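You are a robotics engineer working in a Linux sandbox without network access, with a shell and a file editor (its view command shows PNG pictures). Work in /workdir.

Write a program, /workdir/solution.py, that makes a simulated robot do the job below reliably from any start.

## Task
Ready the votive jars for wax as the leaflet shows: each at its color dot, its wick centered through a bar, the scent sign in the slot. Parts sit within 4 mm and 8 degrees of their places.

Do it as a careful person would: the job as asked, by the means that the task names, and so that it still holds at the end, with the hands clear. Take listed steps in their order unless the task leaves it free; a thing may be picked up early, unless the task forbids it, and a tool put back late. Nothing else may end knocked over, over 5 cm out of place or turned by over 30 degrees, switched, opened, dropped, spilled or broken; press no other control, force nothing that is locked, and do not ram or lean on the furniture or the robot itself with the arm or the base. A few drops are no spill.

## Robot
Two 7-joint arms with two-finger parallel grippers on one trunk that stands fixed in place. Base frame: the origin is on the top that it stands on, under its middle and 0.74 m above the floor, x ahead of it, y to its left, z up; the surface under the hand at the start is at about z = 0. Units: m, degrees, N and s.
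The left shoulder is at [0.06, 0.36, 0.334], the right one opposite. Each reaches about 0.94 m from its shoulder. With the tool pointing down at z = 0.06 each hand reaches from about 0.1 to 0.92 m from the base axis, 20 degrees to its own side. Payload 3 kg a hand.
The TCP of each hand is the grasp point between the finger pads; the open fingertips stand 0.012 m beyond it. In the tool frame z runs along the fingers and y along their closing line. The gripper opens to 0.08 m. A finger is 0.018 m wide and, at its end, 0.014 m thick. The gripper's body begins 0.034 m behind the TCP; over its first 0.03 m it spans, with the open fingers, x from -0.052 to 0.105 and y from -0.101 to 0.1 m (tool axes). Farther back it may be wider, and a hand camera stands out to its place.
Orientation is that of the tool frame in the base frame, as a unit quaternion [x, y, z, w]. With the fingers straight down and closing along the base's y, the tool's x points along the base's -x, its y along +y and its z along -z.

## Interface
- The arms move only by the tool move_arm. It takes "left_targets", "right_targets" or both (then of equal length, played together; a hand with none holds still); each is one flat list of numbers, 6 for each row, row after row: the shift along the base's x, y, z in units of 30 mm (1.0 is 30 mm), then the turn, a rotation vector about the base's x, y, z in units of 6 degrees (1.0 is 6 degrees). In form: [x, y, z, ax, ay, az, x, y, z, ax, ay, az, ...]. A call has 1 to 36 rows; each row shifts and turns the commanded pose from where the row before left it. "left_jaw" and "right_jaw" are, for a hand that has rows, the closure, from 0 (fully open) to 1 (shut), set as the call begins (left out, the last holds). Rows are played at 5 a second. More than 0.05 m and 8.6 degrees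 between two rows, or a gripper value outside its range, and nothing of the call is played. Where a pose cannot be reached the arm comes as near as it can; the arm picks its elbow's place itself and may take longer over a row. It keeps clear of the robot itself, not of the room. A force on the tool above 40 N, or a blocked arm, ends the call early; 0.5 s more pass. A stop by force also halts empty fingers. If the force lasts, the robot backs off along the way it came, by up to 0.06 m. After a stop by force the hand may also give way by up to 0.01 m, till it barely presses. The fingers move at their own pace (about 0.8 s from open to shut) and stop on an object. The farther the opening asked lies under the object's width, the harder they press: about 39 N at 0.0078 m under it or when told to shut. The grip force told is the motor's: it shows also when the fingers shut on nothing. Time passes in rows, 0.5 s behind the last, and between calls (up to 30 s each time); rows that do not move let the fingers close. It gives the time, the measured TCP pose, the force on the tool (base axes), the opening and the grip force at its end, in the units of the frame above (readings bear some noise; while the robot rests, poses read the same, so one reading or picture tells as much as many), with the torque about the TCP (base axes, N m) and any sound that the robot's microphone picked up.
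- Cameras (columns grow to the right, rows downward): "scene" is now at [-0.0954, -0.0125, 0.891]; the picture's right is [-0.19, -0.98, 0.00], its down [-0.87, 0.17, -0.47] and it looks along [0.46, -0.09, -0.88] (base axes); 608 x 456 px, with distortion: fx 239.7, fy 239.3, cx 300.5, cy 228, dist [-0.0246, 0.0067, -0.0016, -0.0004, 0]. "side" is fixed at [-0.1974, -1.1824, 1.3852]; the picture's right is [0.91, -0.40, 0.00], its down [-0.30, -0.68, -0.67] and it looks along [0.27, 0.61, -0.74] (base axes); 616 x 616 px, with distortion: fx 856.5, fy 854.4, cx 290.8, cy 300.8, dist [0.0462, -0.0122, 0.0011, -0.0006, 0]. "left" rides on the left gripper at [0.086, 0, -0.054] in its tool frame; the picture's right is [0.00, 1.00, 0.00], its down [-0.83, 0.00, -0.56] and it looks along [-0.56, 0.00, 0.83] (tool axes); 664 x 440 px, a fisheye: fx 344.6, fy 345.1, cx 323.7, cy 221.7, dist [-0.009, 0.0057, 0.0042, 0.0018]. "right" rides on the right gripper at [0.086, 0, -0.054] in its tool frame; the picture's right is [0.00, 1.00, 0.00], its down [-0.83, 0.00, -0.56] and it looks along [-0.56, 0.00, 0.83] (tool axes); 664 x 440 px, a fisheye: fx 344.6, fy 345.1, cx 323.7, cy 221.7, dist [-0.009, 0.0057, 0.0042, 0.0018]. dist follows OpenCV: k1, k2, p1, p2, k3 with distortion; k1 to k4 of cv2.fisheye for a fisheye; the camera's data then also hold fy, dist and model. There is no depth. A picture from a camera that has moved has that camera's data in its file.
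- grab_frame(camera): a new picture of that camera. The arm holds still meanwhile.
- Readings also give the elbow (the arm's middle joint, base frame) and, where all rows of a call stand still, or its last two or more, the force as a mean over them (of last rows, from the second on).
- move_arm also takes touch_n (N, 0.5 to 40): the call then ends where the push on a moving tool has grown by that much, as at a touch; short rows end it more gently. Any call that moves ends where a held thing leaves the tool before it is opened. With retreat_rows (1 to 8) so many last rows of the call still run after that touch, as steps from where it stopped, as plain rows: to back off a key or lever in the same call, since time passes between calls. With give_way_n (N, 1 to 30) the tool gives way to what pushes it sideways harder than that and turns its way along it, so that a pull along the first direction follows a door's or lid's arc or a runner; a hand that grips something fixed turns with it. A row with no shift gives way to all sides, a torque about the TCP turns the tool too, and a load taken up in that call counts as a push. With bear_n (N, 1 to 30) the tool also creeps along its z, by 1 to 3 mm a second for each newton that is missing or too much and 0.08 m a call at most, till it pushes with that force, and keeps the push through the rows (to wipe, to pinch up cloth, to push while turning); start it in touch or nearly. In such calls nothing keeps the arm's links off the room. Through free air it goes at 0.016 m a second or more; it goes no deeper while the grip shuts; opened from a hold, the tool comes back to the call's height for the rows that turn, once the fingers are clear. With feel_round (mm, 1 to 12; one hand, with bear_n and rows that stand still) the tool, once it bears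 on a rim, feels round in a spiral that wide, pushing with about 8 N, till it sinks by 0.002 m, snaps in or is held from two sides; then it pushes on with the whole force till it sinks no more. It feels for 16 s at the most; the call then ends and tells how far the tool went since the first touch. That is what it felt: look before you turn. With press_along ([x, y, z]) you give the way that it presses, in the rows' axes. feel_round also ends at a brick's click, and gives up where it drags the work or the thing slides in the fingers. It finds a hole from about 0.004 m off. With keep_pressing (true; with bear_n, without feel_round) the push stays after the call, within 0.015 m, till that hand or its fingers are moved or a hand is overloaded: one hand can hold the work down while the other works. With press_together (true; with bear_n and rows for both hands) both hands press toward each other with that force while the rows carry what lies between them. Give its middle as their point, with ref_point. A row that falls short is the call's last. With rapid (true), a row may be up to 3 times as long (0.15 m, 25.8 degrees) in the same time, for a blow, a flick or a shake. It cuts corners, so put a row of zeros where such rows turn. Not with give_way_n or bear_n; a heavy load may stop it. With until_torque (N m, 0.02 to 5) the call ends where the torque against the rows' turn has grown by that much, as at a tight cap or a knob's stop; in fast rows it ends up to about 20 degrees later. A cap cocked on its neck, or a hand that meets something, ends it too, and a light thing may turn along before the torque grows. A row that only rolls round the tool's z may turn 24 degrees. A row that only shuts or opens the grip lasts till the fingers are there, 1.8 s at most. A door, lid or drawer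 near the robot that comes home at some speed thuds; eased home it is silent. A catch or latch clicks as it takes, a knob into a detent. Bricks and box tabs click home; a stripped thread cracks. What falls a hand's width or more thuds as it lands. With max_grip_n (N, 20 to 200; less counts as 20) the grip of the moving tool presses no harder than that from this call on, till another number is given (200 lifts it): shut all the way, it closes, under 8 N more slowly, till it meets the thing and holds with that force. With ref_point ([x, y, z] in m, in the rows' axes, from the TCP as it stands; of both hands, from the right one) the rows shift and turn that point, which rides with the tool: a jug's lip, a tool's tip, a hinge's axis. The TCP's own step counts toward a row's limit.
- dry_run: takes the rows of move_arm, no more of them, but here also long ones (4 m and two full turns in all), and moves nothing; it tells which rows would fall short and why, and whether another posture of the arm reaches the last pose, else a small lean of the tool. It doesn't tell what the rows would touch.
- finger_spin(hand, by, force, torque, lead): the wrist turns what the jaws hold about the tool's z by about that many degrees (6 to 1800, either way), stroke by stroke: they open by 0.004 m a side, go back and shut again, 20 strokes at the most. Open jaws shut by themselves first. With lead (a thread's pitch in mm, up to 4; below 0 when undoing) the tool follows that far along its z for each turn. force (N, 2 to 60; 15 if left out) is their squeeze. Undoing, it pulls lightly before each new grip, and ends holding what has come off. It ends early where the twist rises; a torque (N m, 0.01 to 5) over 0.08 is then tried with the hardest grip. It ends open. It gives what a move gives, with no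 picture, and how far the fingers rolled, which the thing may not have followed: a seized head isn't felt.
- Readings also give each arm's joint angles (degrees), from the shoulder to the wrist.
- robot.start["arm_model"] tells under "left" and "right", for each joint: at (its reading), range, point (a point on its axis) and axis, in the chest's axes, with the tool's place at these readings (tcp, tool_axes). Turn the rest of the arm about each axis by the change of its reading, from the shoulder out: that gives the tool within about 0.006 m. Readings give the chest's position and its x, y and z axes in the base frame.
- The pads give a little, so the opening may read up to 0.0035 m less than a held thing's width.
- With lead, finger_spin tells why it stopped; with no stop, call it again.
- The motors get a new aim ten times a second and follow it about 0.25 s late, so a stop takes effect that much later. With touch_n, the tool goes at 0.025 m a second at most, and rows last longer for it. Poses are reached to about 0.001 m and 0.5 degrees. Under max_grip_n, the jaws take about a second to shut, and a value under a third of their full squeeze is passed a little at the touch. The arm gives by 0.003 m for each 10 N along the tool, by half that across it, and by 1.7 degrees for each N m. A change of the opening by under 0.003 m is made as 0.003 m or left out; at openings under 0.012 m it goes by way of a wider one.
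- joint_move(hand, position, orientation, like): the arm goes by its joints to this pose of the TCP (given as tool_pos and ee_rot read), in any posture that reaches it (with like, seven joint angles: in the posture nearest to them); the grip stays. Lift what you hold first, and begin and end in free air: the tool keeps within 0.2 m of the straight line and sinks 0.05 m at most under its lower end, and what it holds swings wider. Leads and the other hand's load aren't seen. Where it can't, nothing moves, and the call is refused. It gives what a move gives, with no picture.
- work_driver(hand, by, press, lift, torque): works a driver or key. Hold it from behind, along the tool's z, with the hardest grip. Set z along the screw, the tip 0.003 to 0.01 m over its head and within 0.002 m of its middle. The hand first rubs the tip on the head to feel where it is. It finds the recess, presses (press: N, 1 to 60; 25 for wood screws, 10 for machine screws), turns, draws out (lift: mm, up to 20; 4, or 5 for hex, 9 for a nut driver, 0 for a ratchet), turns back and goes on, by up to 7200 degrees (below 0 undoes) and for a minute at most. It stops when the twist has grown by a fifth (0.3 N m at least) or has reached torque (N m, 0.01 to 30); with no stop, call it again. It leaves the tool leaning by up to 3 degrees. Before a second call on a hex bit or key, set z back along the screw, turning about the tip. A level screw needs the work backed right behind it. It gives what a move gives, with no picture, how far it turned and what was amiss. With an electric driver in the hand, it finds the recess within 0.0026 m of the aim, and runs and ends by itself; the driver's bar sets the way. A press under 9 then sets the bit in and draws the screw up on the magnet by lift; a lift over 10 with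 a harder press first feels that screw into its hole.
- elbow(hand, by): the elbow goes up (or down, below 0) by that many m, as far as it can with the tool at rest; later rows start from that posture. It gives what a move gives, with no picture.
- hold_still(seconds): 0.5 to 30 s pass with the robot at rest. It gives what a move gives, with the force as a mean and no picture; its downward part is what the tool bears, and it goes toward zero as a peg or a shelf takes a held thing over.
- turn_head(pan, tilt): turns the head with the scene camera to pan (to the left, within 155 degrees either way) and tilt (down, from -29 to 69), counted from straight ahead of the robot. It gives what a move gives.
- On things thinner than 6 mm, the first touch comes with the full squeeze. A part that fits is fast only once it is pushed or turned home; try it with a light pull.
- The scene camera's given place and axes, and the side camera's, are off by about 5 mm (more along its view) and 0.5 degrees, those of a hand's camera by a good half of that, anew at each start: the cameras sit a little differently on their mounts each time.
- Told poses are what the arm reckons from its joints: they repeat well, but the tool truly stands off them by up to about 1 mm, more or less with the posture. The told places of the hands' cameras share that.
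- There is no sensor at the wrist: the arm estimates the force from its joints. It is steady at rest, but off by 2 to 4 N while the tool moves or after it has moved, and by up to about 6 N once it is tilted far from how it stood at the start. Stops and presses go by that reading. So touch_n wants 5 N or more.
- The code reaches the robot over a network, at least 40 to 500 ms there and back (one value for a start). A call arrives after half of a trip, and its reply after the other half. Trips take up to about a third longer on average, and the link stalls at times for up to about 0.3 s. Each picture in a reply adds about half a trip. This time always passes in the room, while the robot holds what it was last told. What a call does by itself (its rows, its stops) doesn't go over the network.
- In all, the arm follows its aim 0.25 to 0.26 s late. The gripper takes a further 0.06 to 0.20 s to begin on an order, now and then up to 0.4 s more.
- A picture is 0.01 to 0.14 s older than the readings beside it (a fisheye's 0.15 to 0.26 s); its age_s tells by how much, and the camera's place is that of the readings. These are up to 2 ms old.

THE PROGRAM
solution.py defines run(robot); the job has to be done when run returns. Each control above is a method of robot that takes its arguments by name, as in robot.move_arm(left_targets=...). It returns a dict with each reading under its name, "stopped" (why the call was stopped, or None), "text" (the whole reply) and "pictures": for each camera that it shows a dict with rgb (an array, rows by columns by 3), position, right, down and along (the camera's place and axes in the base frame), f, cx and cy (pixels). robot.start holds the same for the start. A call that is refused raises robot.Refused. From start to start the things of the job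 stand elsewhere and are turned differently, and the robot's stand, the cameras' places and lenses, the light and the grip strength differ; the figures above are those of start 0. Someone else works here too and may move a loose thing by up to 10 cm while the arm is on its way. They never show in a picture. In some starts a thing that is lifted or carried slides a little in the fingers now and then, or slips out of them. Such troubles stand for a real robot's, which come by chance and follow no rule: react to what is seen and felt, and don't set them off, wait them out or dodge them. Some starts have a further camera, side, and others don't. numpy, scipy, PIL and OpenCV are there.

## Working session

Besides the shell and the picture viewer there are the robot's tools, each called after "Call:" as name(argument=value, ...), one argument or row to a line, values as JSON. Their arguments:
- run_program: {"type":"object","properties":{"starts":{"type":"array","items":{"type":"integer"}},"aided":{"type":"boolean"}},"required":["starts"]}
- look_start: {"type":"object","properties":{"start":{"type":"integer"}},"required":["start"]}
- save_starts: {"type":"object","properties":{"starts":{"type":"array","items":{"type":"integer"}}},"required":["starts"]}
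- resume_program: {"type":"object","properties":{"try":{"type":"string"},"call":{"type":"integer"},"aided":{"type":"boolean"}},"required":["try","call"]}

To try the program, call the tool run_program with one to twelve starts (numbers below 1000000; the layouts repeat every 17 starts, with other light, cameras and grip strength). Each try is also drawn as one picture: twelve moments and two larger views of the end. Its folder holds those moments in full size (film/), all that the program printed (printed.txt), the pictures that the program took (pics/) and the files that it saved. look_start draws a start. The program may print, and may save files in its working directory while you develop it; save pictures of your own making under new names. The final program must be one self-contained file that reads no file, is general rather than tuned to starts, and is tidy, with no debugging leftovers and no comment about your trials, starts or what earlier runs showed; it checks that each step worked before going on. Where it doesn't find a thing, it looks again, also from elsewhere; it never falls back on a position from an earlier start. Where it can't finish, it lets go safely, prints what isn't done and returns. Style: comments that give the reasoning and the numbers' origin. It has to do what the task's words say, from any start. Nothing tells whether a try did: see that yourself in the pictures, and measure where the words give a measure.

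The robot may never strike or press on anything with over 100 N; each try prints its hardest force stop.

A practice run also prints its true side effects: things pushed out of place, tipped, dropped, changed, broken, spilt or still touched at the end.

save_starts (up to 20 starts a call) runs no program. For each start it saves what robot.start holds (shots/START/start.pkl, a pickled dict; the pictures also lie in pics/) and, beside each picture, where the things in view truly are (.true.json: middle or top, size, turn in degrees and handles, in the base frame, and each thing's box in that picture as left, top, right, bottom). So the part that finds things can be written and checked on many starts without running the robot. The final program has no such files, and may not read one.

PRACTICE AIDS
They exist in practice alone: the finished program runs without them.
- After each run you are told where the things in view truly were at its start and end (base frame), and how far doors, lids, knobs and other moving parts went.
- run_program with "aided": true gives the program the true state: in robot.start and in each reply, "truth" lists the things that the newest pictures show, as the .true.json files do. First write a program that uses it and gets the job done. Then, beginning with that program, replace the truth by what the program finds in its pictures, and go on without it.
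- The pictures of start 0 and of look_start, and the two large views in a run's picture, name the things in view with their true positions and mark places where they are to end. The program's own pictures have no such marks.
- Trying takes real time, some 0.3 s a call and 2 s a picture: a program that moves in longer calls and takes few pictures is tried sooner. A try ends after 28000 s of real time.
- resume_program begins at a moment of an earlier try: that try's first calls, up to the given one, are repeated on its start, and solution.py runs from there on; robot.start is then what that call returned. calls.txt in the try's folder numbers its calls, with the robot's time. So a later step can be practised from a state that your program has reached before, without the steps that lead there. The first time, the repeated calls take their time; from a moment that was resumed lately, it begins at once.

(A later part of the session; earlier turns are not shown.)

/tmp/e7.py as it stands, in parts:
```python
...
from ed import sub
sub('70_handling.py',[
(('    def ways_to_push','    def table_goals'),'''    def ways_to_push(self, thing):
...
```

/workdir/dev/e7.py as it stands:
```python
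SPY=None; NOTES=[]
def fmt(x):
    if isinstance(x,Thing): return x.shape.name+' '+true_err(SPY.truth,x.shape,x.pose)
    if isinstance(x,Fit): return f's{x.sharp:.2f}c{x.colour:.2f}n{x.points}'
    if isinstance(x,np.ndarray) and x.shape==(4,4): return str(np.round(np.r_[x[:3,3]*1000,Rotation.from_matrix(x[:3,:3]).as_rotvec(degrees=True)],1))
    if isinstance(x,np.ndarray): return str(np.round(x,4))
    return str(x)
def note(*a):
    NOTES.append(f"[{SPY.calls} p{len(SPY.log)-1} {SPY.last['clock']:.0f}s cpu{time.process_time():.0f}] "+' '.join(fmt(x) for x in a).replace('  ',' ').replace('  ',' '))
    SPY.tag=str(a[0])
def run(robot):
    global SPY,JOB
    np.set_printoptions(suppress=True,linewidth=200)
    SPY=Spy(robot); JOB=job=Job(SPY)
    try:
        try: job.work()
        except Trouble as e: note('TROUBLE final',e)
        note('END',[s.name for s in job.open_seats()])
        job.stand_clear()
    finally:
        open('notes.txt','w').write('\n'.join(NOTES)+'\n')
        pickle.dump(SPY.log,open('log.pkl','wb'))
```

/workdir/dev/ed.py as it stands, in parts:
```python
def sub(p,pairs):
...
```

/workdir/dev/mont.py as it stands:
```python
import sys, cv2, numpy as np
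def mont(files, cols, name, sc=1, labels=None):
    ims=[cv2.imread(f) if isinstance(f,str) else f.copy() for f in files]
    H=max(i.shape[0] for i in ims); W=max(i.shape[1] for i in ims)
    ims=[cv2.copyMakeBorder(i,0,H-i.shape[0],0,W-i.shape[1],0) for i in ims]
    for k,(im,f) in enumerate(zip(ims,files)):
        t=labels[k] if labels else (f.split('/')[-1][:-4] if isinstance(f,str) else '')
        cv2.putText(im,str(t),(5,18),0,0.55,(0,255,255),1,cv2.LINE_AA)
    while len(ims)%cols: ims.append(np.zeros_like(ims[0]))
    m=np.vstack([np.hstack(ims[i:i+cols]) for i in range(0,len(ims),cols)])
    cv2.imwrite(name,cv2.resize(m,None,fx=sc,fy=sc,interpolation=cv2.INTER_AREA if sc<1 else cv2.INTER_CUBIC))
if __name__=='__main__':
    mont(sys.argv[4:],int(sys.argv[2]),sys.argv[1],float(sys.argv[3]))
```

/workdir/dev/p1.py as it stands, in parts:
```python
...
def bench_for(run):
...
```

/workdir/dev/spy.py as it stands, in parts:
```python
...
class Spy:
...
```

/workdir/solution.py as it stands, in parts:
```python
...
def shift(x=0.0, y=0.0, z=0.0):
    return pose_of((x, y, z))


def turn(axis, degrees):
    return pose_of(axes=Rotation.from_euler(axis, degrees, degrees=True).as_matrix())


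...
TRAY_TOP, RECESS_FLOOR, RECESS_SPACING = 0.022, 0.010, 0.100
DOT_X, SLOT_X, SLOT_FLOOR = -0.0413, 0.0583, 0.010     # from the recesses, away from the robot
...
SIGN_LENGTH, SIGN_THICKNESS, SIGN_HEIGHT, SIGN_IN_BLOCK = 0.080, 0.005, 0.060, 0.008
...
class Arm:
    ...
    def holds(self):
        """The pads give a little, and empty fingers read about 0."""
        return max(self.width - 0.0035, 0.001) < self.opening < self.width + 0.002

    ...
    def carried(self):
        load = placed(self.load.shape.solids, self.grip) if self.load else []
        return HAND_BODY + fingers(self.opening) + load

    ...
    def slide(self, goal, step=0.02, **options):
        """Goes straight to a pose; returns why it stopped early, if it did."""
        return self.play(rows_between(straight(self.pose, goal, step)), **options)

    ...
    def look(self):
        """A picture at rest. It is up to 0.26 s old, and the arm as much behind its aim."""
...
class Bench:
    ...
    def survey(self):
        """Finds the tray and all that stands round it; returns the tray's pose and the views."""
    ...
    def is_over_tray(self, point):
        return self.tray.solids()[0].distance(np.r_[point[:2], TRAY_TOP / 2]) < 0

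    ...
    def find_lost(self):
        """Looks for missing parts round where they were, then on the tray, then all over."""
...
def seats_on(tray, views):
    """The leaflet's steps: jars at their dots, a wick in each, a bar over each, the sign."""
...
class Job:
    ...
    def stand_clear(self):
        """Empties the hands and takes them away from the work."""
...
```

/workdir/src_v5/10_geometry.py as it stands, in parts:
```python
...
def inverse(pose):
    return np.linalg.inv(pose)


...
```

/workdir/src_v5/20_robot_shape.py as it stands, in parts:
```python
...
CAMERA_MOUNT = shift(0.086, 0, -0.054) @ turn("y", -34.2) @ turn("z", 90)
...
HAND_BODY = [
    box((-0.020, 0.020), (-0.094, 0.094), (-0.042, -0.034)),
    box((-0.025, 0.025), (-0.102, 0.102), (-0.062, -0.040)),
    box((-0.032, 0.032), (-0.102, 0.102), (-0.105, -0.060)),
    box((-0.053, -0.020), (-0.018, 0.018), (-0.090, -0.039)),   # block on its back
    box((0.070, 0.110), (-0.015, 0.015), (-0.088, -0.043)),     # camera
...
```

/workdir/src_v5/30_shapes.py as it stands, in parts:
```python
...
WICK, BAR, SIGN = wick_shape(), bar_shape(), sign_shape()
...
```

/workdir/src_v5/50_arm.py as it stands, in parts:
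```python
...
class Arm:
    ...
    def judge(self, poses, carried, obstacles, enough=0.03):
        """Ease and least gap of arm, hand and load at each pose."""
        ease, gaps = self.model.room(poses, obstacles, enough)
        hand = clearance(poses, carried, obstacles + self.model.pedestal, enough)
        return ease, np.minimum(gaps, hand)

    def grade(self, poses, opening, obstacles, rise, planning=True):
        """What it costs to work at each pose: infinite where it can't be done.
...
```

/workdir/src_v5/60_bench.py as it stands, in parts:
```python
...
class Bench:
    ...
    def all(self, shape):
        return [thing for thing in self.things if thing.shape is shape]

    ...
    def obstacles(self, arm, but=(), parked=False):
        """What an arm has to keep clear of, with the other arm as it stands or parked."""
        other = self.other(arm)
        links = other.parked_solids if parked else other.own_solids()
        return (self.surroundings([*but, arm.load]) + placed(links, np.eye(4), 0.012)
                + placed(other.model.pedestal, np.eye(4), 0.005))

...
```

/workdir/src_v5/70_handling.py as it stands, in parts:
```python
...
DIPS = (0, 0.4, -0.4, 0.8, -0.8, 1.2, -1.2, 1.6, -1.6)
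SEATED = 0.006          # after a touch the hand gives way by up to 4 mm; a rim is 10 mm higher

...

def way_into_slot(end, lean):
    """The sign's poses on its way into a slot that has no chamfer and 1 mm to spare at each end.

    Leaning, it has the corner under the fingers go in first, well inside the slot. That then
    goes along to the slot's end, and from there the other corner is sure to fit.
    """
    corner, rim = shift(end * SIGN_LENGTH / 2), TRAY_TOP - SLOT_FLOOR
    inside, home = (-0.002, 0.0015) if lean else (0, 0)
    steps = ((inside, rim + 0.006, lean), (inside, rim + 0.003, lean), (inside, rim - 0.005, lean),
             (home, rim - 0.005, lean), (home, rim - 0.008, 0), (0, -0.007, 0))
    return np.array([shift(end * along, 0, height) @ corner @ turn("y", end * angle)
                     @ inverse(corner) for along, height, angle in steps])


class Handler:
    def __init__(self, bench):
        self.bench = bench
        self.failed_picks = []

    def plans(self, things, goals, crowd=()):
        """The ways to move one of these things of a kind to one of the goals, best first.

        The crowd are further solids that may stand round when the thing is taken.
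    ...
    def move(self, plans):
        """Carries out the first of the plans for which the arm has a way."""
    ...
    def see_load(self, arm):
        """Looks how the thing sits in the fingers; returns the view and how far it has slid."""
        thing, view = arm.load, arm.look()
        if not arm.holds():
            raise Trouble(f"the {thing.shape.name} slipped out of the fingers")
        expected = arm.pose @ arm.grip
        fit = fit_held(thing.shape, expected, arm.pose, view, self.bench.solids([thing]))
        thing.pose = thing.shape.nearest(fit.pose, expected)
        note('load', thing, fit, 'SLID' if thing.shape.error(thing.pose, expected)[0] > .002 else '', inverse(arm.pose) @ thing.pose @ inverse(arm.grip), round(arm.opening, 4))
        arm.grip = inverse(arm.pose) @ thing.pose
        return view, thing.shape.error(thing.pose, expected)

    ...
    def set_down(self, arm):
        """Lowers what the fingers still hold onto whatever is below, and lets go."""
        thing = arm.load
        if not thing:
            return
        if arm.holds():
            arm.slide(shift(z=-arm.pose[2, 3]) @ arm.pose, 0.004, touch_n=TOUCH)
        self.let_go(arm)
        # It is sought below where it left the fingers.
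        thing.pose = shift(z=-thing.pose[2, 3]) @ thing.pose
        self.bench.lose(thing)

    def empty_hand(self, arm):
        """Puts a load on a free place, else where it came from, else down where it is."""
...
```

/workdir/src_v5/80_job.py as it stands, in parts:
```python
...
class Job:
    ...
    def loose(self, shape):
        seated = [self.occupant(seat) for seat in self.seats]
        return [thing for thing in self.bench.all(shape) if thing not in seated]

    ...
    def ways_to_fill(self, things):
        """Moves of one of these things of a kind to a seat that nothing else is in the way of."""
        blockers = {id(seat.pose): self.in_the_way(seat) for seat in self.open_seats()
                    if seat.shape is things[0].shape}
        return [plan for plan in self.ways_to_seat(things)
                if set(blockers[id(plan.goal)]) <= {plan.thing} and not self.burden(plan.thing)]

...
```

```bash
cd /workdir/dev; cat s2.py; cat logm2.py; cat > m1.py <<'EOF'
import pickle,sys,numpy as np,cv2
run=sys.argv[1]; idx=[int(a) for a in sys.argv[2:]]
L=pickle.load(open(f'/workdir/runs/{run}/log.pkl','rb'))
ims=[]
for i in idx:
    im=np.ascontiguousarray(L[i][2]['rgb']).copy(); cv2.putText(im,str(i),(5,25),0,0.8,(255,0,0),2); ims.append(im)
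while len(ims)%2: ims.append(ims[0]*0)
m=np.vstack([np.hstack(ims[k:k+2]) for k in range(0,len(ims),2)])
cv2.imwrite('/workdir/v/m.png',m[:,:,::-1])
EOF
python3 m1.py 024_start35 71 72 73 74
```

```text
from off import *
exec(open('spy.py').read())
import off; off.note=lambda *a:None
def truth_of(vs):
    T={}
    for v in vs:
        for t in v.r['truth']: T[(t['name'],tuple(t['centre']))]=t
    return list(T.values())
def setup(run):
    newer=int(run[:3])>12
    new=not run.startswith('008') and not run.startswith('007')
    vs,cams=views_of(run,first=(0,8) if newer else (0,7) if new else (2,6)); vs=vs[:16 if newer else 14]; T=truth_of(vs)
    b=Bench.__new__(Bench); b.things=[]; b.known_ys=[]; b.shut_off=[]
    tray=max([f for v in (vs[:3]) for f in search(TRAY,[v],[])],key=evidence); pose=tray.pose
    for h in HANDS[::-1]:
        mine=[v for v in vs if v.hand==h]
        pose=fit_outline(TRAY,pose,mine,[],np.array([.01,.01,.0003,.05,.05,3]),reaches=(10,7,4,3,2,2),camera=cams[h]).pose
    b.tray=Thing(TRAY,shift(*pose[:2,3])@turn('z',heading(pose[:3,0]))); b.things.append(b.tray)
    use=[vs[i] for i in ((0,1,2,3,8,9,10,11) if newer else (0,1,2,7,8,9) if new else (1,2,5,6))]
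    b.find_leaflet(use)
    for l in b.all(LEAFLET): l.pose=fit_outline(LEAFLET,l.pose,vs,b.tray.solids(),flat_slack(LEAFLET,l.pose,.01,2)).pose
    return b,vs,use,T
if __name__=='__main__':
  for run in sys.argv[1:]:
    b,vs,use,T=setup(run)
    b.find_supplies(use); b.add_missing(use)
    print(run,'; '.join(f"{t.shape.name} {true_err(T,t.shape,t.pose)}" for t in b.things[1:4]))
    for name,V in (('over',use),):
        t0=time.time()
        for f in search(WICK,V,b.solids(),5):
            per=[rate(WICK,f.pose,[v],b.solids()) for v in V]
            print('  ',name,true_err(T,WICK,f.pose),f.pose[:2,3],f's{f.sharp:.2f} c{f.colour:.2f} n{f.points} e{evidence(f):.0f}',' '.join(f'{p.sharp:.1f}/{p.colour:.1f}' for p in per if p.points>8))
        print('   time',round(time.time()-t0,1))
import sys,pickle
from mont import mont
ims=[];lab=[]
for a in sys.argv[3:]:
    run,ids=a.split(':'); L=pickle.load(open(f'/workdir/runs/{run}/log.pkl','rb'))
    for i in map(int,ids.split(',')): ims.append(L[i][2]['rgb'][:,:,::-1].copy()); lab.append(f'{run[4:]} {i} {L[i][1]}')
mont(ims,int(sys.argv[1]),'/workdir/v/m.png',float(sys.argv[2]),lab)
```

View /workdir/v/m.png

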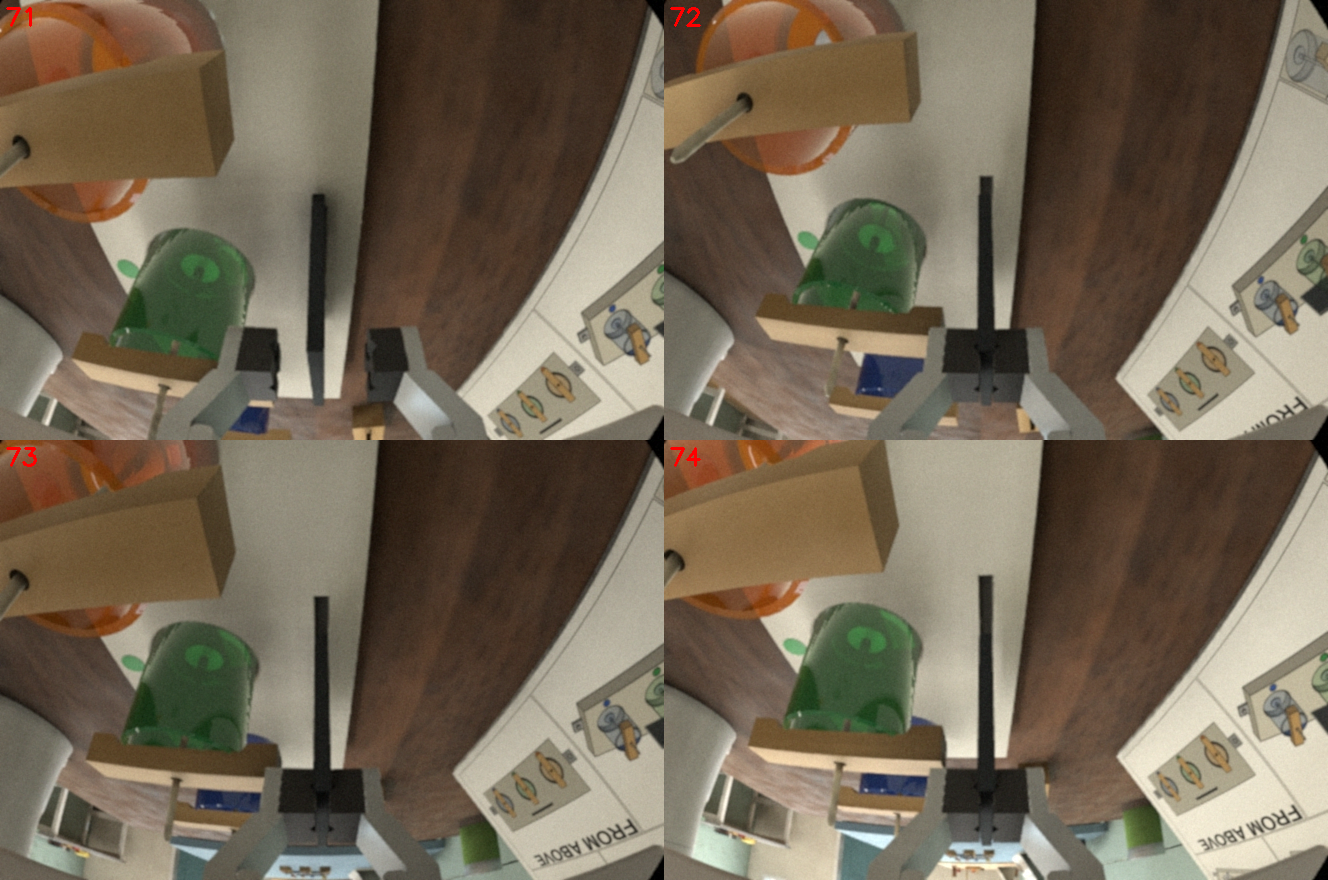

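```bash
cd /workdir/dev; cat p6.py; cat off.py | head -40; ls ../runs | tr '\n' ' '; sed -n 1,60p ../src/20_robot_shape.py
```

```text
from p1 import *
for run in sys.argv[1:]:
    job=bench_for(run); b=job.bench
    for s in job.seats[:9]: job.loose(s.shape)[0].pose=s.pose
    t=b.all(SIGN)[0]; out=[]
    for c in (0,1.2,100):
        SIGN.spin_costs[1]=c; P=job.ways_to_fill([t])
        out.append(f"{P[0].cost:.2f} {P[0].arm.hand} y{states_of(P[0].pick)[0][3]:.0f} p{states_of(P[0].pick)[0][4]:.0f}" if P else 'none')
    print(run,round(heading(t.pose[:3,0])),out,flush=True)
# offline harness: loads the program's source and turns logs into Views
import glob, pickle, time, sys
exec(''.join(open(f).read() for f in sorted(glob.glob('/workdir/src/*.py'))))
from mont import mont
np.set_printoptions(precision=3,suppress=True,linewidth=200)
START=pickle.load(open('/workdir/shots/0/start.pkl','rb'))
MODELS={h:ArmModel(START['arm_model'][h],START['chest position']) for h in HANDS}
def tool_of(r,h): return pose_of(r[h+'_tool_pos'],Rotation.from_quat(r[h+'_ee_rot']).as_matrix())
def views_of(run,first=(2,6),white=None):
    L=pickle.load(open(f'/workdir/runs/{run}/log.pkl','rb')); cams={h:Camera() for h in HANDS}; out=[None]*len(L)
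    if white is not None:
        for c in cams.values(): c.white=np.array(white,np.float32)
    for i in list(first)+[i for i in range(len(L)) if i not in first]:
        tag,h,p,r=L[i]
        if h not in HANDS: continue
        o=HANDS[1-HANDS.index(h)]
        sc=placed(HAND_BODY[:3]+fingers(r[h+'_opening']),tool_of(r,h),0.002)+MODELS[o].links(r[o+'_joint angles'])+placed(HAND_BODY+fingers(r[o+'_opening']),tool_of(r,o),0.002)+MODELS[h].links(r[h+'_joint angles'])[:7]+placed(MODELS[h].pedestal+MODELS[o].pedestal+HEAD_POST,np.eye(4),0.006)
        v=View(p,cams[h],sc); v.r=r; v.hand=h; v.tag=tag; out[i]=v
    return out,cams
def draw(v,things,solids=(),img=None,sc=1):
    im=cv2.resize(v.picture['rgb'][:,:,::-1].copy(),None,fx=sc,fy=sc,interpolation=cv2.INTER_CUBIC) if img is None else img
    for shape,pose in things:
        _,e,_=silhouette(shape.outline,(inverse(pose)@v.pose)[None,:3,3]); P=apply(pose,shape.outline[e,POINT])
        hid=v.hidden(P,v.screens+list(solids)+placed(shape.solids,pose,-0.0006))
        for (x,y),h in zip(v.project(P),hid):
            x,y=int(round((x+.5)*sc-.5)),int(round((y+.5)*sc-.5))
            if 0<=x<im.shape[1] and 0<=y<im.shape[0]: cv2.circle(im,(x,y),1 if sc>1 else 0,(255,0,0) if h else (255,0,255),-1)
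    return im
def classes(v):
    pal=dict(amber=(0,128,255),green=(0,255,0),blue=(255,0,0),tan=(0,255,255),pale=(255,255,255),dark=(255,0,255))
    im=sum(v.maps[k][...,None]*np.array(c) for k,c in pal.items())
    fr=cv2.resize(v.free.astype(np.float32),None,fx=4,fy=4)[:440,:664,None]
    return np.clip(im*(0.4+0.6*fr)+30*(1-fr),0,255).astype(np.uint8)
002_start10 003_start5 004_start4 005_start3 006_start13 007_start0 008_start1 008_start10 008_start11 008_start12 008_start13 008_start14 008_start5 008_start7 008_start9 009_start0 009_start14 010_start2 011_start2 012_start2 012_start3 012_start4 013_start0 013_start10 013_start2 013_start3 013_start4 014_start0 014_start2 014_start4 015_start19 015_start20 016_start0 016_start1 016_start5 016_start6 016_start7 016_start8 017_start11 017_start12 017_start13 017_start14 017_start15 017_start16 017_start6 017_start9 018_start13 019_start13 020_start13 021_start13 021_start15 021_start6 022_start15 023_start21 023_start22 023_start23 023_start24 023_start25 023_start26 023_start27 023_start32 024_start34 024_start35 024_start36 024_start37 024_start45 024_start46 

# ----------------------------------------------------------------------------
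# The robot's shape and reach
# ----------------------------------------------------------------------------

HANDS = ("left", "right")
FULL_OPENING = 0.08
FINGERTIP = 0.012                       # beyond the TCP
TOOL_DOWN = np.diag([-1.0, 1.0, -1.0])  # fingers down, closing along the base's y
# The hand camera's nominal mount: it looks 34 degrees off the fingers' direction.
CAMERA_MOUNT = shift(0.086, 0, -0.054) @ turn("y", -34.2) @ turn("z", 90)

# Outlines within the given envelope of the gripper, as one hand's camera shows the other.
HAND_BODY = [
    box((-0.020, 0.020), (-0.094, 0.094), (-0.042, -0.034)),
    box((-0.025, 0.025), (-0.102, 0.102), (-0.062, -0.040)),
    box((-0.032, 0.032), (-0.102, 0.102), (-0.105, -0.060)),
    box((-0.053, -0.020), (-0.018, 0.018), (-0.090, -0.039)),   # block on its back
    box((0.070, 0.110), (-0.015, 0.015), (-0.088, -0.043)),     # camera
    box((0.030, 0.080), (-0.010, 0.010), (-0.100, -0.062)),     # camera bracket
    capsule((0, 0, -0.135), (0, 0, -0.240), 0.052),             # last link
]
FINGER = [box((-0.009, 0.009), (0, 0.014), (-0.006, FINGERTIP)),
          box((-0.010, 0.010), (0.002, 0.020), (-0.016, -0.006)),
          box((-0.0105, 0.0105), (0.006, 0.027), (-0.034, -0.016))]
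# The head's post: its foot, the plate on that, and the pole that leans back.
HEAD_POST = [cylinder(0.05, (0, 0.09)), box((-0.10, 0.08), (-0.028, 0.028), (0.085, 0.115)),
             capsule((-0.01, 0, 0.1), (-0.165, 0, 0.85), 0.028)]


def fingers(opening):
    return [solid.at(turn("z", side) @ shift(y=opening / 2))
            for solid in FINGER for side in (0, 180)]


def share_in_view(points, opening):
    """The share of these points (tool frame) that the hand's camera sees past the fingers."""
    local = apply(inverse(CAMERA_MOUNT), points)
    # The picture reaches 36 degrees above and below the camera's axis.
    inside = np.abs(local[:, 1]) < 0.72 * local[:, 2]
    screens = placed(fingers(opening), np.eye(4), 0.002)
    return np.mean(inside & ~hidden_from(CAMERA_MOUNT[:3, 3], points, screens))


def tool_poses(states):
    """Poses from rows of (x, y, z, yaw, pitch, roll).

    All angles zero is fingers down with the camera toward the robot. Pitch turns
    about the closing line; above zero it lifts the camera over the fingertips.
    """
    states = np.atleast_2d(states)
    poses = np.tile(np.eye(4), (len(states), 1, 1))
    angles = states[:, 3:] * (1, 1, -1)
    poses[:, :3, :3] = Rotation.from_euler("ZYX", angles, degrees=True).as_matrix() @ TOOL_DOWN
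    poses[:, :3, 3] = states[:, :3]
    return poses


def states_of(poses):
```

```bash
cd /workdir/dev; cat > p7.py <<'EOF'
from p1 import *
ALL='016_start0 016_start1 014_start2 013_start3 014_start4 016_start5 016_start6 016_start7 016_start8 017_start9 013_start10 017_start11 017_start12 017_start13 017_start14 017_start15 017_start16'.split()
def leans(job,p):
    b=job.bench; grip=inverse(p.thing.pose)@p.pick; obs=b.obstacles(p.arm,[p.thing],parked=True); out=[]
    for spin in SIGN.spins:
        aim=p.goal@spin
        c=p.arm.grade((aim@grip)[None],0.014,obs,0.022,planning=False)[0]
        if np.isinf(c): out.append('-'); continue
        for lean in (10,7,4,0):
            track=aim@way_into_slot(np.sign(grip[0,3]) or 1,lean)
            ease,gaps=p.arm.judge(track[:-1]@grip,HAND_BODY,obs)
            if gaps.min()>.001 and ease.min()>-.1: break
        out.append(lean)
    return f"{p.cost:.1f} {p.arm.hand[0]} x{grip[0,3]*1000:.0f} z{grip[2,3]*1000:.0f} p{np.degrees(np.arcsin(grip[0,2]*np.sign(grip[0,3] or 1))):.0f} c{np.sign((grip@CAMERA_MOUNT)[0,3]*grip[0,3]):.0f} {out}"
if __name__=='__main__':
  for run in sys.argv[1:] or ALL:
    job=bench_for(run); b=job.bench
    for s in job.seats[:9]: job.loose(s.shape)[0].pose=s.pose
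    t=b.all(SIGN)[0]; P=job.ways_to_fill([t])
    print(run,' | '.join(leans(job,p) for p in P),flush=True)
EOF
time python3 p7.py
```

```text
016_start0 2.1 r x-32 z64 p-15 c-1 [10, '-'] | 2.2 r x-31 z61 p-15 c-1 [10, '-']
016_start1 2.4 r x33 z63 p-30 c1 [7, '-'] | 2.6 r x31 z61 p-30 c1 [4, '-']
014_start2 2.4 r x-32 z64 p-15 c-1 [10, '-'] | 2.5 r x-31 z61 p-15 c-1 [10, '-']
013_start3 2.3 l x-31 z64 p0 c1 [4, '-'] | 2.6 l x-31 z61 p0 c1 [4, '-'] | 3.0 r x-32 z64 p-15 c-1 [10, '-'] | 3.2 r x-31 z61 p-15 c-1 [10, '-']
014_start4 2.4 l x-31 z64 p-0 c1 [4, '-'] | 2.6 l x-31 z61 p-0 c1 [4, '-'] | 3.0 r x33 z63 p-30 c1 [7, '-'] | 3.1 r x32 z61 p-30 c1 [4, '-']
016_start5 3.1 r x33 z63 p-30 c1 [7, '-'] | 3.2 r x31 z61 p-30 c1 [4, '-'] | 4.5 l x-31 z64 p-0 c1 [4, '-']
016_start6 2.0 l x32 z64 p-15 c-1 [10, '-'] | 2.1 r x-32 z64 p-15 c-1 [10, '-'] | 2.1 l x31 z61 p-15 c-1 [10, '-'] | 2.1 r x-31 z61 p-15 c-1 [10, '-']
016_start7 2.6 r x-32 z64 p-15 c-1 [10, '-'] | 2.7 r x-31 z61 p-15 c-1 [10, '-'] | 4.0 l x31 z64 p-0 c-1 [10, '-'] | 4.3 l x31 z61 p-0 c-1 [10, '-']
016_start8 2.7 r x-32 z64 p-15 c-1 [10, '-'] | 2.9 r x-23 z64 p-15 c-1 [10, '-'] | 3.2 l x22 z61 p-15 c-1 [10, '-'] | 3.2 l x23 z64 p-15 c-1 [10, '-']
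017_start9 3.0 r x33 z63 p-30 c1 [7, '-'] | 3.2 r x32 z61 p-30 c1 [4, '-']
013_start10 2.0 r x-32 z64 p-15 c-1 [10, '-'] | 2.1 r x-31 z61 p-15 c-1 [10, '-']
017_start11 2.6 r x-32 z64 p-15 c-1 [10, '-'] | 2.7 r x-31 z61 p-15 c-1 [10, '-']
017_start12 1.6 r x31 z64 p0 c1 [10, '-'] | 1.8 r x31 z57 p0 c1 [10, '-'] | 2.5 l x32 z64 p-15 c-1 [10, 10] | 2.6 l x31 z61 p-15 c-1 [10, 10]
017_start13 2.8 l x32 z64 p-15 c-1 [10, '-'] | 2.8 l x31 z61 p-15 c-1 [10, '-'] | 3.3 r x33 z63 p-30 c1 [7, '-'] | 3.4 r x32 z61 p-30 c1 [4, '-']
Still running in the background as job /tmp/bash_jobs.1000/17c3d611780a (pid 9231).
```

```bash
cd /workdir/dev; cat e8.py; cat ed.py; tail -3 ../runs/024_start37/calls.txt; cat /tmp/bash_jobs.1000/17c3d611780a/stdout | tail -4; head -5 ../runs/018_start13/notes.txt; head -3 ../runs/018_start13/calls.txt
```

```text
def drop(job,shape,pose,tag):
    b,h=job.bench,job.handler
    things=[t for t in job.loose(shape) if t in b.on_table()]
    for plan in h.plans(things,[pose])[:5]:
        try:
            if not h.take(plan): b.find_lost(); return
        except NoWay: continue
        h.bring_over(plan.arm,pose)
        t=plan.arm.load; h.let_go(plan.arm); t.pose=shift(z=-t.pose[2,3])@t.pose; b.things.remove(t)
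        for a in b.arms: a.rise_clear()
        b.unseen=[ANY_PART]; n=len(SPY.log); b.views_of(t,4); b.unseen=[]
        DROPS.append(dict(tag=tag,first=n,last=len(SPY.log),shape=shape.name,pose=t.pose,things=[(x.shape.name,x.pose) for x in b.things],cams={a.hand:(a.camera.mount_error,a.camera.white) for a in b.arms}))
        key=KEYS.get(shape.name,shape.name.split()[0]); T=min([x for x in SPY.truth if key in x['name']] or [None],key=lambda x:x and norm(t.middle-x['centre']))
        note('DROP',tag,T)
        if T: b.shut_off.append(cylinder(0.05,(0,T['foot_top_z'][1])).at(shift(*T['centre'][:2])))
        return
    note('DROP none',tag)
DROPS=[]
def scenario(job):
    b=job.bench; job.seats=seats_on(*b.survey()); T=b.tray.pose; y=T[1,3]
    def at(x,y,z,yaw=0,tilt=0,about=0): return T@shift(x,y,z)@turn('z',about)@turn('y',tilt)@turn('z',yaw)
    A,G,B=[JARS[c] for c in COLOURS]
    if y<-0.1:
        for _ in range(3): job.step()
        L=[(WICK,at(0.008,0.1,0.06,0,20,90),'wick in jar'),(WICK,at(-0.04,0.05,0.05,0,20,-90),'wick tray front'),(WICK,at(0.05,-0.05,0.06,0,25,200),'wick tray back'),
           (BAR,at(0.0,-0.115,0.1,30,10),'bar on jar'),(BAR,at(0.02,0.01,0.11,20,35),'bar into jar'),(BAR,at(-0.06,-0.03,0.05,20),'bar tray edge'),(SIGN,at(0.05,0.09,0.07,90),'sign tray')]
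    else:
        L=[(A,at(0.014,0.1,0.04),'jar half recess'),(G,at(-0.056,0,0.04),'jar tray edge'),(B,at(0.03,-0.05,0.05,0,15),'jar tray top'),
           (WICK,at(0.04,-0.12,0.05,0,25,180),'wick bare tray'),(WICK,at(-0.05,-0.13,0.05,0,10,0),'wick edge'),(WICK,at(-0.03,0.21,0.06),'wick table'),
           (BAR,at(0.05,0.04,0.06,80),'bar tray'),(BAR,at(0.0,-0.16,0.06,80),'bar end'),(SIGN,at(-0.1,0.1,0.05,90),'sign table')]
    for shape,pose,tag in L:
        try: drop(job,shape,pose,tag)
        except Trouble as e:
            note('TROUBLE',tag,e)
            for a in b.arms:
                if a.load: t=a.load; job.handler.let_go(a); b.things.remove(t)
def run(robot):
    global SPY,JOB
    np.set_printoptions(suppress=True,linewidth=200)
    SPY=Spy(robot); JOB=job=Job(SPY)
    try: scenario(job)
    finally:
        open('notes.txt','w').write('\n'.join(NOTES)+'\n')
        pickle.dump(SPY.log,open('log.pkl','wb')); pickle.dump(DROPS,open('drops.pkl','wb'))
def sub(p,pairs):
    p='/workdir/src/'+p; s=open(p).read()
    for a,b in pairs:
        if isinstance(a,tuple):
            i=s.index(a[0]); j=s.index(a[1],i) if a[1] else len(s); s=s[:i]+b+s[j:]
        else:
            assert s.count(a)==1,(p,a,s.count(a)); s=s.replace(a,b)
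    open(p,'w').write(s)
454 702.9 s grab_frame
455 704.4 s dry_run
456 707.9 s move_arm
017_start11 2.6 r x-32 z64 p-15 c-1 [10, '-'] | 2.7 r x-31 z61 p-15 c-1 [10, '-']
017_start12 1.6 r x31 z64 p0 c1 [10, '-'] | 1.8 r x31 z57 p0 c1 [10, '-'] | 2.5 l x32 z64 p-15 c-1 [10, 10] | 2.6 l x31 z61 p-15 c-1 [10, 10]
017_start13 2.8 l x32 z64 p-15 c-1 [10, '-'] | 2.8 l x31 z61 p-15 c-1 [10, '-'] | 3.3 r x33 z63 p-30 c1 [7, '-'] | 3.4 r x32 z61 p-30 c1 [4, '-']
017_start14 2.8 l x-31 z64 p0 c1 [0, '-'] | 3.1 l x-31 z61 p0 c1 [0, '-'] | 3.3 r x33 z63 p-30 c1 [7, '-'] | 3.3 r x-23 z64 p-15 c-1 [10, '-']
1 1.4 s move_arm
2 2.6 s move_arm
3 2.7 s dry_runhead: cannot open '../runs/018_start13/notes.txt' for reading: No such file or directory
```

```bash
cd /workdir/dev; python3 - <<'EOF'
from ed import sub
sub('70_handling.py',[
(('def way_into_slot(end, lean):','class Handler:'),'''def way_into_slot(end, lean):
    """The sign's poses on its way into a slot that has no chamfer and 1 mm to spare at each end.

    Leaning, it has the corner under the fingers go in first, well inside the slot. That then
    goes along to the slot's end, and from there the other corner is sure to fit lengthwise.
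    In case it has caught on the slot's side, it is swung to and fro while it bears lightly.
    """
    corner, rim = shift(end * SIGN_LENGTH / 2), TRAY_TOP - SLOT_FLOOR
    inside, home = (-0.002, 0.0015) if lean else (0, 0)
    steps = [(inside, rim + height, lean, 0) for height in (0.006, 0.003, -0.005)]
    if lean:
        # At 2.5 degrees the other corner is 1.5 mm under the rim.
        steps += [(home, rim - 0.005, *angles) for angles in ((lean, 0), (2.5, SWING), (2.5, -SWING))]
    steps += [(home, rim - 0.008, 0, 0), (0, -0.007, 0, 0)]
    return np.array([shift(end * along, 0, height) @ corner @ turn("z", swing)
                     @ turn("y", end * angle) @ inverse(corner)
                     for along, height, angle, swing in steps])


'''),
('''SEATED = 0.006 ''','''SWING = 1.2             # degrees: over twice what the arm's poses are off by
SEATED = 0.006 '''),
('''        thing, view = arm.load, arm.look()
        if not arm.holds():''','''        thing = arm.load
        if thing.shape is SIGN:
            # Right over a slot, the dark sign's end can't be told from the dark slot's.
            asides = arm.pose @ [shift(y=-0.009), shift(y=0.009)]
            _, gaps = arm.judge(asides, arm.carried(), self.bench.obstacles(arm))
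            if gaps.max() > 0.002:
                arm.slide(asides[gaps.argmax()])
        view = arm.look()
        if not arm.holds():'''),
])
EOF
cat > e9.py <<'EOF'

RES=[]; CFG={}
_way=way_into_slot
def way_into_slot(end,lean):
    T=_way(end,CFG['lean'])
    if not CFG['swing'] and CFG['lean']: T=T[[0,1,2,3,6,7]]
    return T
_lower=Handler.lower
def lower(self,arm,aim,rise):
    CFG['tries']+=1
    if arm.load.shape is SIGN and self.bench.is_over_tray(aim[:3,3]):
        g=shift(*inverse(arm.grip)[:3,3]); arm.grip=arm.grip@g@CFG['err']@inverse(g); CFG['err']=np.eye(4)
    return _lower(self,arm,aim,rise)
Handler.lower=lower
_feel=Arm.feel_down
def feel(self,poses):
    CFG['dips']+=1; return _feel(self,poses)
Arm.feel_down=feel
def run(robot):
    global SPY,JOB
    np.set_printoptions(suppress=True,linewidth=200)
    SPY=Spy(robot); JOB=job=Job(SPY); b=job.bench; h=job.handler
    rng=np.random.default_rng(int(abs(robot.start['left_tool_pos'][0])*1e4))
    try:
        job.seats=seats_on(*b.survey()); seat=job.seats[-1]
        for k in range(24):
            if k%2==0: e=rng.normal(size=3)*(0.0006,0.35,0.8)
            CFG.update(lean=(4,4,7,7)[k%4],swing=k%2,err=shift(e[0])@turn('z',e[1])@turn('y',e[2]),tries=0,dips=0)
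            if b.lost: b.find_lost()
            sign=b.all(SIGN)[0]
            P=h.plans([sign],[seat.pose]); P=[p for p in P if abs((inverse(sign.pose)@p.pick)[0,3])>0.02] or P
            try: h.move(P)
            except Trouble as t:
                note('TROUBLE',t)
                for a in b.arms:
                    if a.load: h.empty_hand(a)
            T=[t for t in SPY.truth if 'scent sign' in t['name']]
            note('RES',k,'lean',CFG['lean'],'swing',CFG['swing'],e*(1000,1,1),'tries',CFG['tries'],'dips',CFG['dips'],'tilt',T and T[0]['tilt'],T and T[0]['centre'][2],P[0].arm.hand)
        job.stand_clear()
    finally:
        open('notes.txt','w').write('\n'.join(NOTES)+'\n')
EOF
cd ..; (cat src/*.py dev/spy.py; sed '/^def run/,$d' dev/e7.py; cat dev/e9.py) > solution.py; python3 -c "import solution"
```

```text
(no output)
```

Call:
run_program(
  starts=[37,35],
  aided=true,
)

```text
start 37: the program ran to its end; ended at 1491 s after 1178 calls; force stops 0; side effects: none; picture: runs/025_start37/film.png
truly, at the start (base frame, m): amber votive jar middle [0.2, 0.231, 0.031], turned 97.0 degrees; tabbed wick middle [0.266, -0.172, 0.045], turned -83.0 degrees; wick bar middle [0.348, -0.226, 0.007], turned 19.0 degrees; green votive jar middle [0.535, 0.245, 0.031], turned 94.0 degrees; tabbed wick middle [0.21, -0.3, 0.045], turned -118.0 degrees; wick bar middle [0.354, -0.309, 0.007], turned 13.0 degrees; blue votive jar middle [0.438, 0.325, 0.031], turned 43.0 degrees; tabbed wick middle [0.263, -0.235, 0.045], turned -86.0 degrees; wick bar middle [0.467, -0.413, 0.007], turned -9.0 degrees; scent sign middle [0.458, -0.292, 0.038], turned -70.0 degrees; leaflet middle [0.625, -0.106, 0.133], turned -96.0 degrees;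 scent oil tin middle [0.699, -0.52, 0.055], turned 0.0 degrees; sign block middle [0.458, -0.292, 0.013], turned -70.0 degrees
truly, at the end (base frame, m): amber votive jar middle [0.2, 0.231, 0.031], turned 97.0 degrees; tabbed wick middle [0.266, -0.172, 0.045], turned -83.0 degrees; wick bar middle [0.348, -0.226, 0.007], turned 19.0 degrees; green votive jar middle [0.535, 0.245, 0.031], turned 94.0 degrees; tabbed wick middle [0.21, -0.3, 0.045], turned -118.0 degrees; wick bar middle [0.354, -0.309, 0.007], turned 13.0 degrees; blue votive jar middle [0.438, 0.325, 0.031], turned 43.0 degrees; tabbed wick middle [0.263, -0.235, 0.045], turned -86.0 degrees; wick bar middle [0.467, -0.413, 0.007], turned -9.0 degrees; scent sign middle [0.408, -0.02, 0.04], turned -90.0 degrees

start 35: the program ran to its end; ended at 1299 s after 998 calls; force stops 1, the hardest at 40 N; side effects: none; picture: runs/025_start35/film.png
truly, at the start (base frame, m): amber votive jar middle [0.169, -0.034, 0.031], turned 176.0 degrees; tabbed wick middle [0.183, -0.389, 0.045], turned -88.0 degrees; wick bar middle [0.484, -0.375, 0.007], turned 22.0 degrees; green votive jar middle [0.515, 0.101, 0.031], turned 23.0 degrees; tabbed wick middle [0.381, -0.517, 0.045], turned -88.0 degrees; wick bar middle [0.324, -0.464, 0.007], turned 14.0 degrees; blue votive jar middle [0.106, 0.154, 0.031], turned 42.0 degrees; tabbed wick middle [0.221, -0.458, 0.045], turned -86.0 degrees; wick bar middle [0.565, -0.509, 0.007], turned -80.0 degrees; scent sign middle [0.462, -0.492, 0.038], turned -82.0 degrees; leaflet middle [0.645, -0.22, 0.133], turned -91.0 degrees; sign block middle [0.462, -0.492, 0.013], turned -82.0 degrees
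truly, at the end (base frame, m): amber votive jar middle [0.169, -0.034, 0.031], turned 176.0 degrees; tabbed wick middle [0.183, -0.389, 0.045], turned -88.0 degrees; wick bar middle [0.484, -0.375, 0.007], turned 22.0 degrees; green votive jar middle [0.515, 0.101, 0.031], turned 23.0 degrees; tabbed wick middle [0.381, -0.517, 0.045], turned -88.0 degrees; wick bar middle [0.324, -0.464, 0.007], turned 14.0 degrees; blue votive jar middle [0.106, 0.154, 0.031], turned 42.0 degrees; tabbed wick middle [0.221, -0.458, 0.045], turned -86.0 degrees; wick bar middle [0.565, -0.509, 0.007], turned -80.0 degrees; scent sign middle [0.407, -0.221, 0.04], turned -90.0 degrees
```

```bash
cd /workdir; for s in 37 35; do grep "RES\|TROUBLE" runs/025_start$s/notes.txt | cut -c1-130; grep "load sign" runs/025_start$s/notes.txt | grep -c SLID; done; grep -n "stopped" runs/025_start35/notes.txt | grep -v "stopped in row" | head
```

```text
[258 p23 360s cpu50] RES 0 lean 4 swing 0 [ 0.1513 -0.1072 -1.0859] tries 4 dips 34 tilt 0 0.04 left
[292 p28 401s cpu51] RES 1 lean 4 swing 1 [ 0.1513 -0.1072 -1.0859] tries 1 dips 2 tilt 0 0.04 left
[320 p33 435s cpu53] RES 2 lean 7 swing 0 [-0.1533 -0.1064 0.9438] tries 1 dips 1 tilt 0 0.04 left
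[411 p39 551s cpu55] RES 3 lean 7 swing 1 [-0.1533 -0.1064 0.9438] tries 2 dips 12 tilt 0 0.04 left
[447 p44 594s cpu56] RES 4 lean 4 swing 0 [0.2643 0.145 0.1697] tries 1 dips 3 tilt 0 0.04 left
[493 p49 650s cpu58] RES 5 lean 4 swing 1 [0.2643 0.145 0.1697] tries 1 dips 5 tilt 0 0.04 left
[537 p54 705s cpu59] RES 6 lean 7 swing 0 [ 0.0789 -0.4291 0.4892] tries 1 dips 5 tilt 0 0.04 left
[575 p59 751s cpu60] RES 7 lean 7 swing 1 [ 0.0789 -0.4291 0.4892] tries 1 dips 3 tilt 0 0.04 left
[611 p64 795s cpu62] RES 8 lean 4 swing 0 [-0.9326 -0.1157 -0.7525] tries 1 dips 3 tilt 0 0.04 left
[645 p69 836s cpu63] RES 9 lean 4 swing 1 [-0.9326 -0.1157 -0.7525] tries 1 dips 2 tilt 1 0.04 left
[677 p74 874s cpu65] RES 10 lean 7 swing 0 [-0.2083 0.2693 -0.5105] tries 1 dips 2 tilt 0 0.04 left
[715 p79 920s cpu66] RES 11 lean 7 swing 1 [-0.2083 0.2693 -0.5105] tries 1 dips 3 tilt 0 0.04 left
[747 p84 958s cpu68] RES 12 lean 4 swing 0 [0.4606 0.0596 0.2034] tries 1 dips 2 tilt 0 0.04 left
[781 p89 998s cpu69] RES 13 lean 4 swing 1 [0.4606 0.0596 0.2034] tries 1 dips 2 tilt 0 0.04 left
[809 p94 1032s cpu70] RES 14 lean 7 swing 0 [-0.151 -0.1301 -0.986 ] tries 1 dips 1 tilt 0 0.04 left
[863 p99 1100s cpu72] RES 15 lean 7 swing 1 [-0.151 -0.1301 -0.986 ] tries 1 dips 7 tilt 0 0.04 left
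[891 p104 1134s cpu73] RES 16 lean 4 swing 0 [-0.2643 0.0904 -0.0422] tries 1 dips 1 tilt 0 0.04 left
[925 p109 1174s cpu75] RES 17 lean 4 swing 1 [-0.2643 0.0904 -0.0422] tries 1 dips 2 tilt 0 0.04 left
[977 p114 1240s cpu76] RES 18 lean 7 swing 0 [-0.5419 0.017 -0.8395] tries 1 dips 7 tilt 0 0.04 left
[1015 p119 1287s cpu78] RES 19 lean 7 swing 1 [-0.5419 0.017 -0.8395] tries 1 dips 3 tilt 0 0.04 left
[1051 p124 1331s cpu79] RES 20 lean 4 swing 0 [-0.4397 -0.0132 -0.2668] tries 1 dips 3 tilt 0 0.04 left
[1089 p129 1378s cpu80] RES 21 lean 4 swing 1 [-0.4397 -0.0132 -0.2668] tries 1 dips 3 tilt 0 0.04 left
[1137 p134 1439s cpu82] RES 22 lean 7 swing 0 [-0.9806 -0.3144 -0.2762] tries 1 dips 5 tilt 0 0.04 left
[1175 p139 1485s cpu83] RES 23 lean 7 swing 1 [-0.9806 -0.3144 -0.2762] tries 1 dips 3 tilt 0 0.04 left
3
[300 p24 411s cpu28] RES 0 lean 4 swing 0 [ 0.6811 -0.571 -1.9057] tries 5 dips 41 tilt 9 0.046 right
[331 p29 452s cpu30] RES 1 lean 4 swing 1 [ 0.6811 -0.571 -1.9057] tries 1 dips 1 tilt 0 0.04 right
[359 p34 488s cpu31] RES 2 lean 7 swing 0 [-0.1 -0.242 -1.6272] tries 1 dips 1 tilt 0 0.04 right
[389 p39 526s cpu33] RES 3 lean 7 swing 1 [-0.1 -0.242 -1.6272] tries 1 dips 1 tilt 0 0.04 right
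[421 p44 567s cpu34] RES 4 lean 4 swing 0 [1.1782 0.2361 1.014 ] tries 1 dips 2 tilt 0 0.04 right
[451 p49 604s cpu35] RES 5 lean 4 swing 1 [1.1782 0.2361 1.014 ] tries 1 dips 1 tilt 0 0.04 right
[479 p54 640s cpu37] RES 6 lean 7 swing 0 [-0.1687 0.4244 -1.0178] tries 1 dips 1 tilt 0 0.04 right
[509 p59 678s cpu38] RES 7 lean 7 swing 1 [-0.1687 0.4244 -1.0178] tries 1 dips 1 tilt 0 0.04 right
[537 p64 714s cpu40] RES 8 lean 4 swing 0 [-0.0238 0.0901 -0.5206] tries 1 dips 1 tilt 0 0.04 right
[567 p69 752s cpu41] RES 9 lean 4 swing 1 [-0.0238 0.0901 -0.5206] tries 1 dips 1 tilt 0 0.04 right
[595 p74 788s cpu42] RES 10 lean 7 swing 0 [ 0.3111 -0.0881 1.0939] tries 1 dips 1 tilt 1 0.04 right
[625 p79 825s cpu44] RES 11 lean 7 swing 1 [ 0.3111 -0.0881 1.0939] tries 1 dips 1 tilt 0 0.04 right
[657 p84 866s cpu45] RES 12 lean 4 swing 0 [-0.2193 -0.2851 0.405 ] tries 1 dips 2 tilt 0 0.04 right
[687 p89 903s cpu47] RES 13 lean 4 swing 1 [-0.2193 -0.2851 0.405 ] tries 1 dips 1 tilt 0 0.04 right
[715 p94 939s cpu48] RES 14 lean 7 swing 0 [ 0.9265 0.0163 -0.7857] tries 1 dips 1 tilt 0 0.04 right
[757 p99 992s cpu50] RES 15 lean 7 swing 1 [ 0.9265 0.0163 -0.7857] tries 1 dips 4 tilt 0 0.04 right
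[785 p104 1027s cpu51] RES 16 lean 4 swing 0 [ 1.173 0.2556 -0.7842] tries 1 dips 1 tilt 0 0.04 right
[821 p109 1073s cpu52] RES 17 lean 4 swing 1 [ 1.173 0.2556 -0.7842] tries 1 dips 2 tilt 0 0.04 right
[849 p114 1109s cpu54] RES 18 lean 7 swing 0 [-0.7367 -0.8407 -1.0698] tries 1 dips 1 tilt 0 0.04 right
[879 p119 1147s cpu55] RES 19 lean 7 swing 1 [-0.7367 -0.8407 -1.0698] tries 1 dips 1 tilt 0 0.04 right
[907 p124 1182s cpu57] RES 20 lean 4 swing 0 [-0.8777 0.2625 0.2544] tries 1 dips 1 tilt 0 0.04 right
[937 p129 1220s cpu58] RES 21 lean 4 swing 1 [-0.8777 0.2625 0.2544] tries 1 dips 1 tilt 0 0.04 right
[965 p134 1255s cpu59] RES 22 lean 7 swing 0 [ 0.2592 0.297 -1.6553] tries 1 dips 1 tilt 0 0.04 right
[995 p139 1293s cpu61] RES 23 lean 7 swing 1 [ 0.2592 0.297 -1.6553] tries 1 dips 1 tilt 0 0.04 right
1
```

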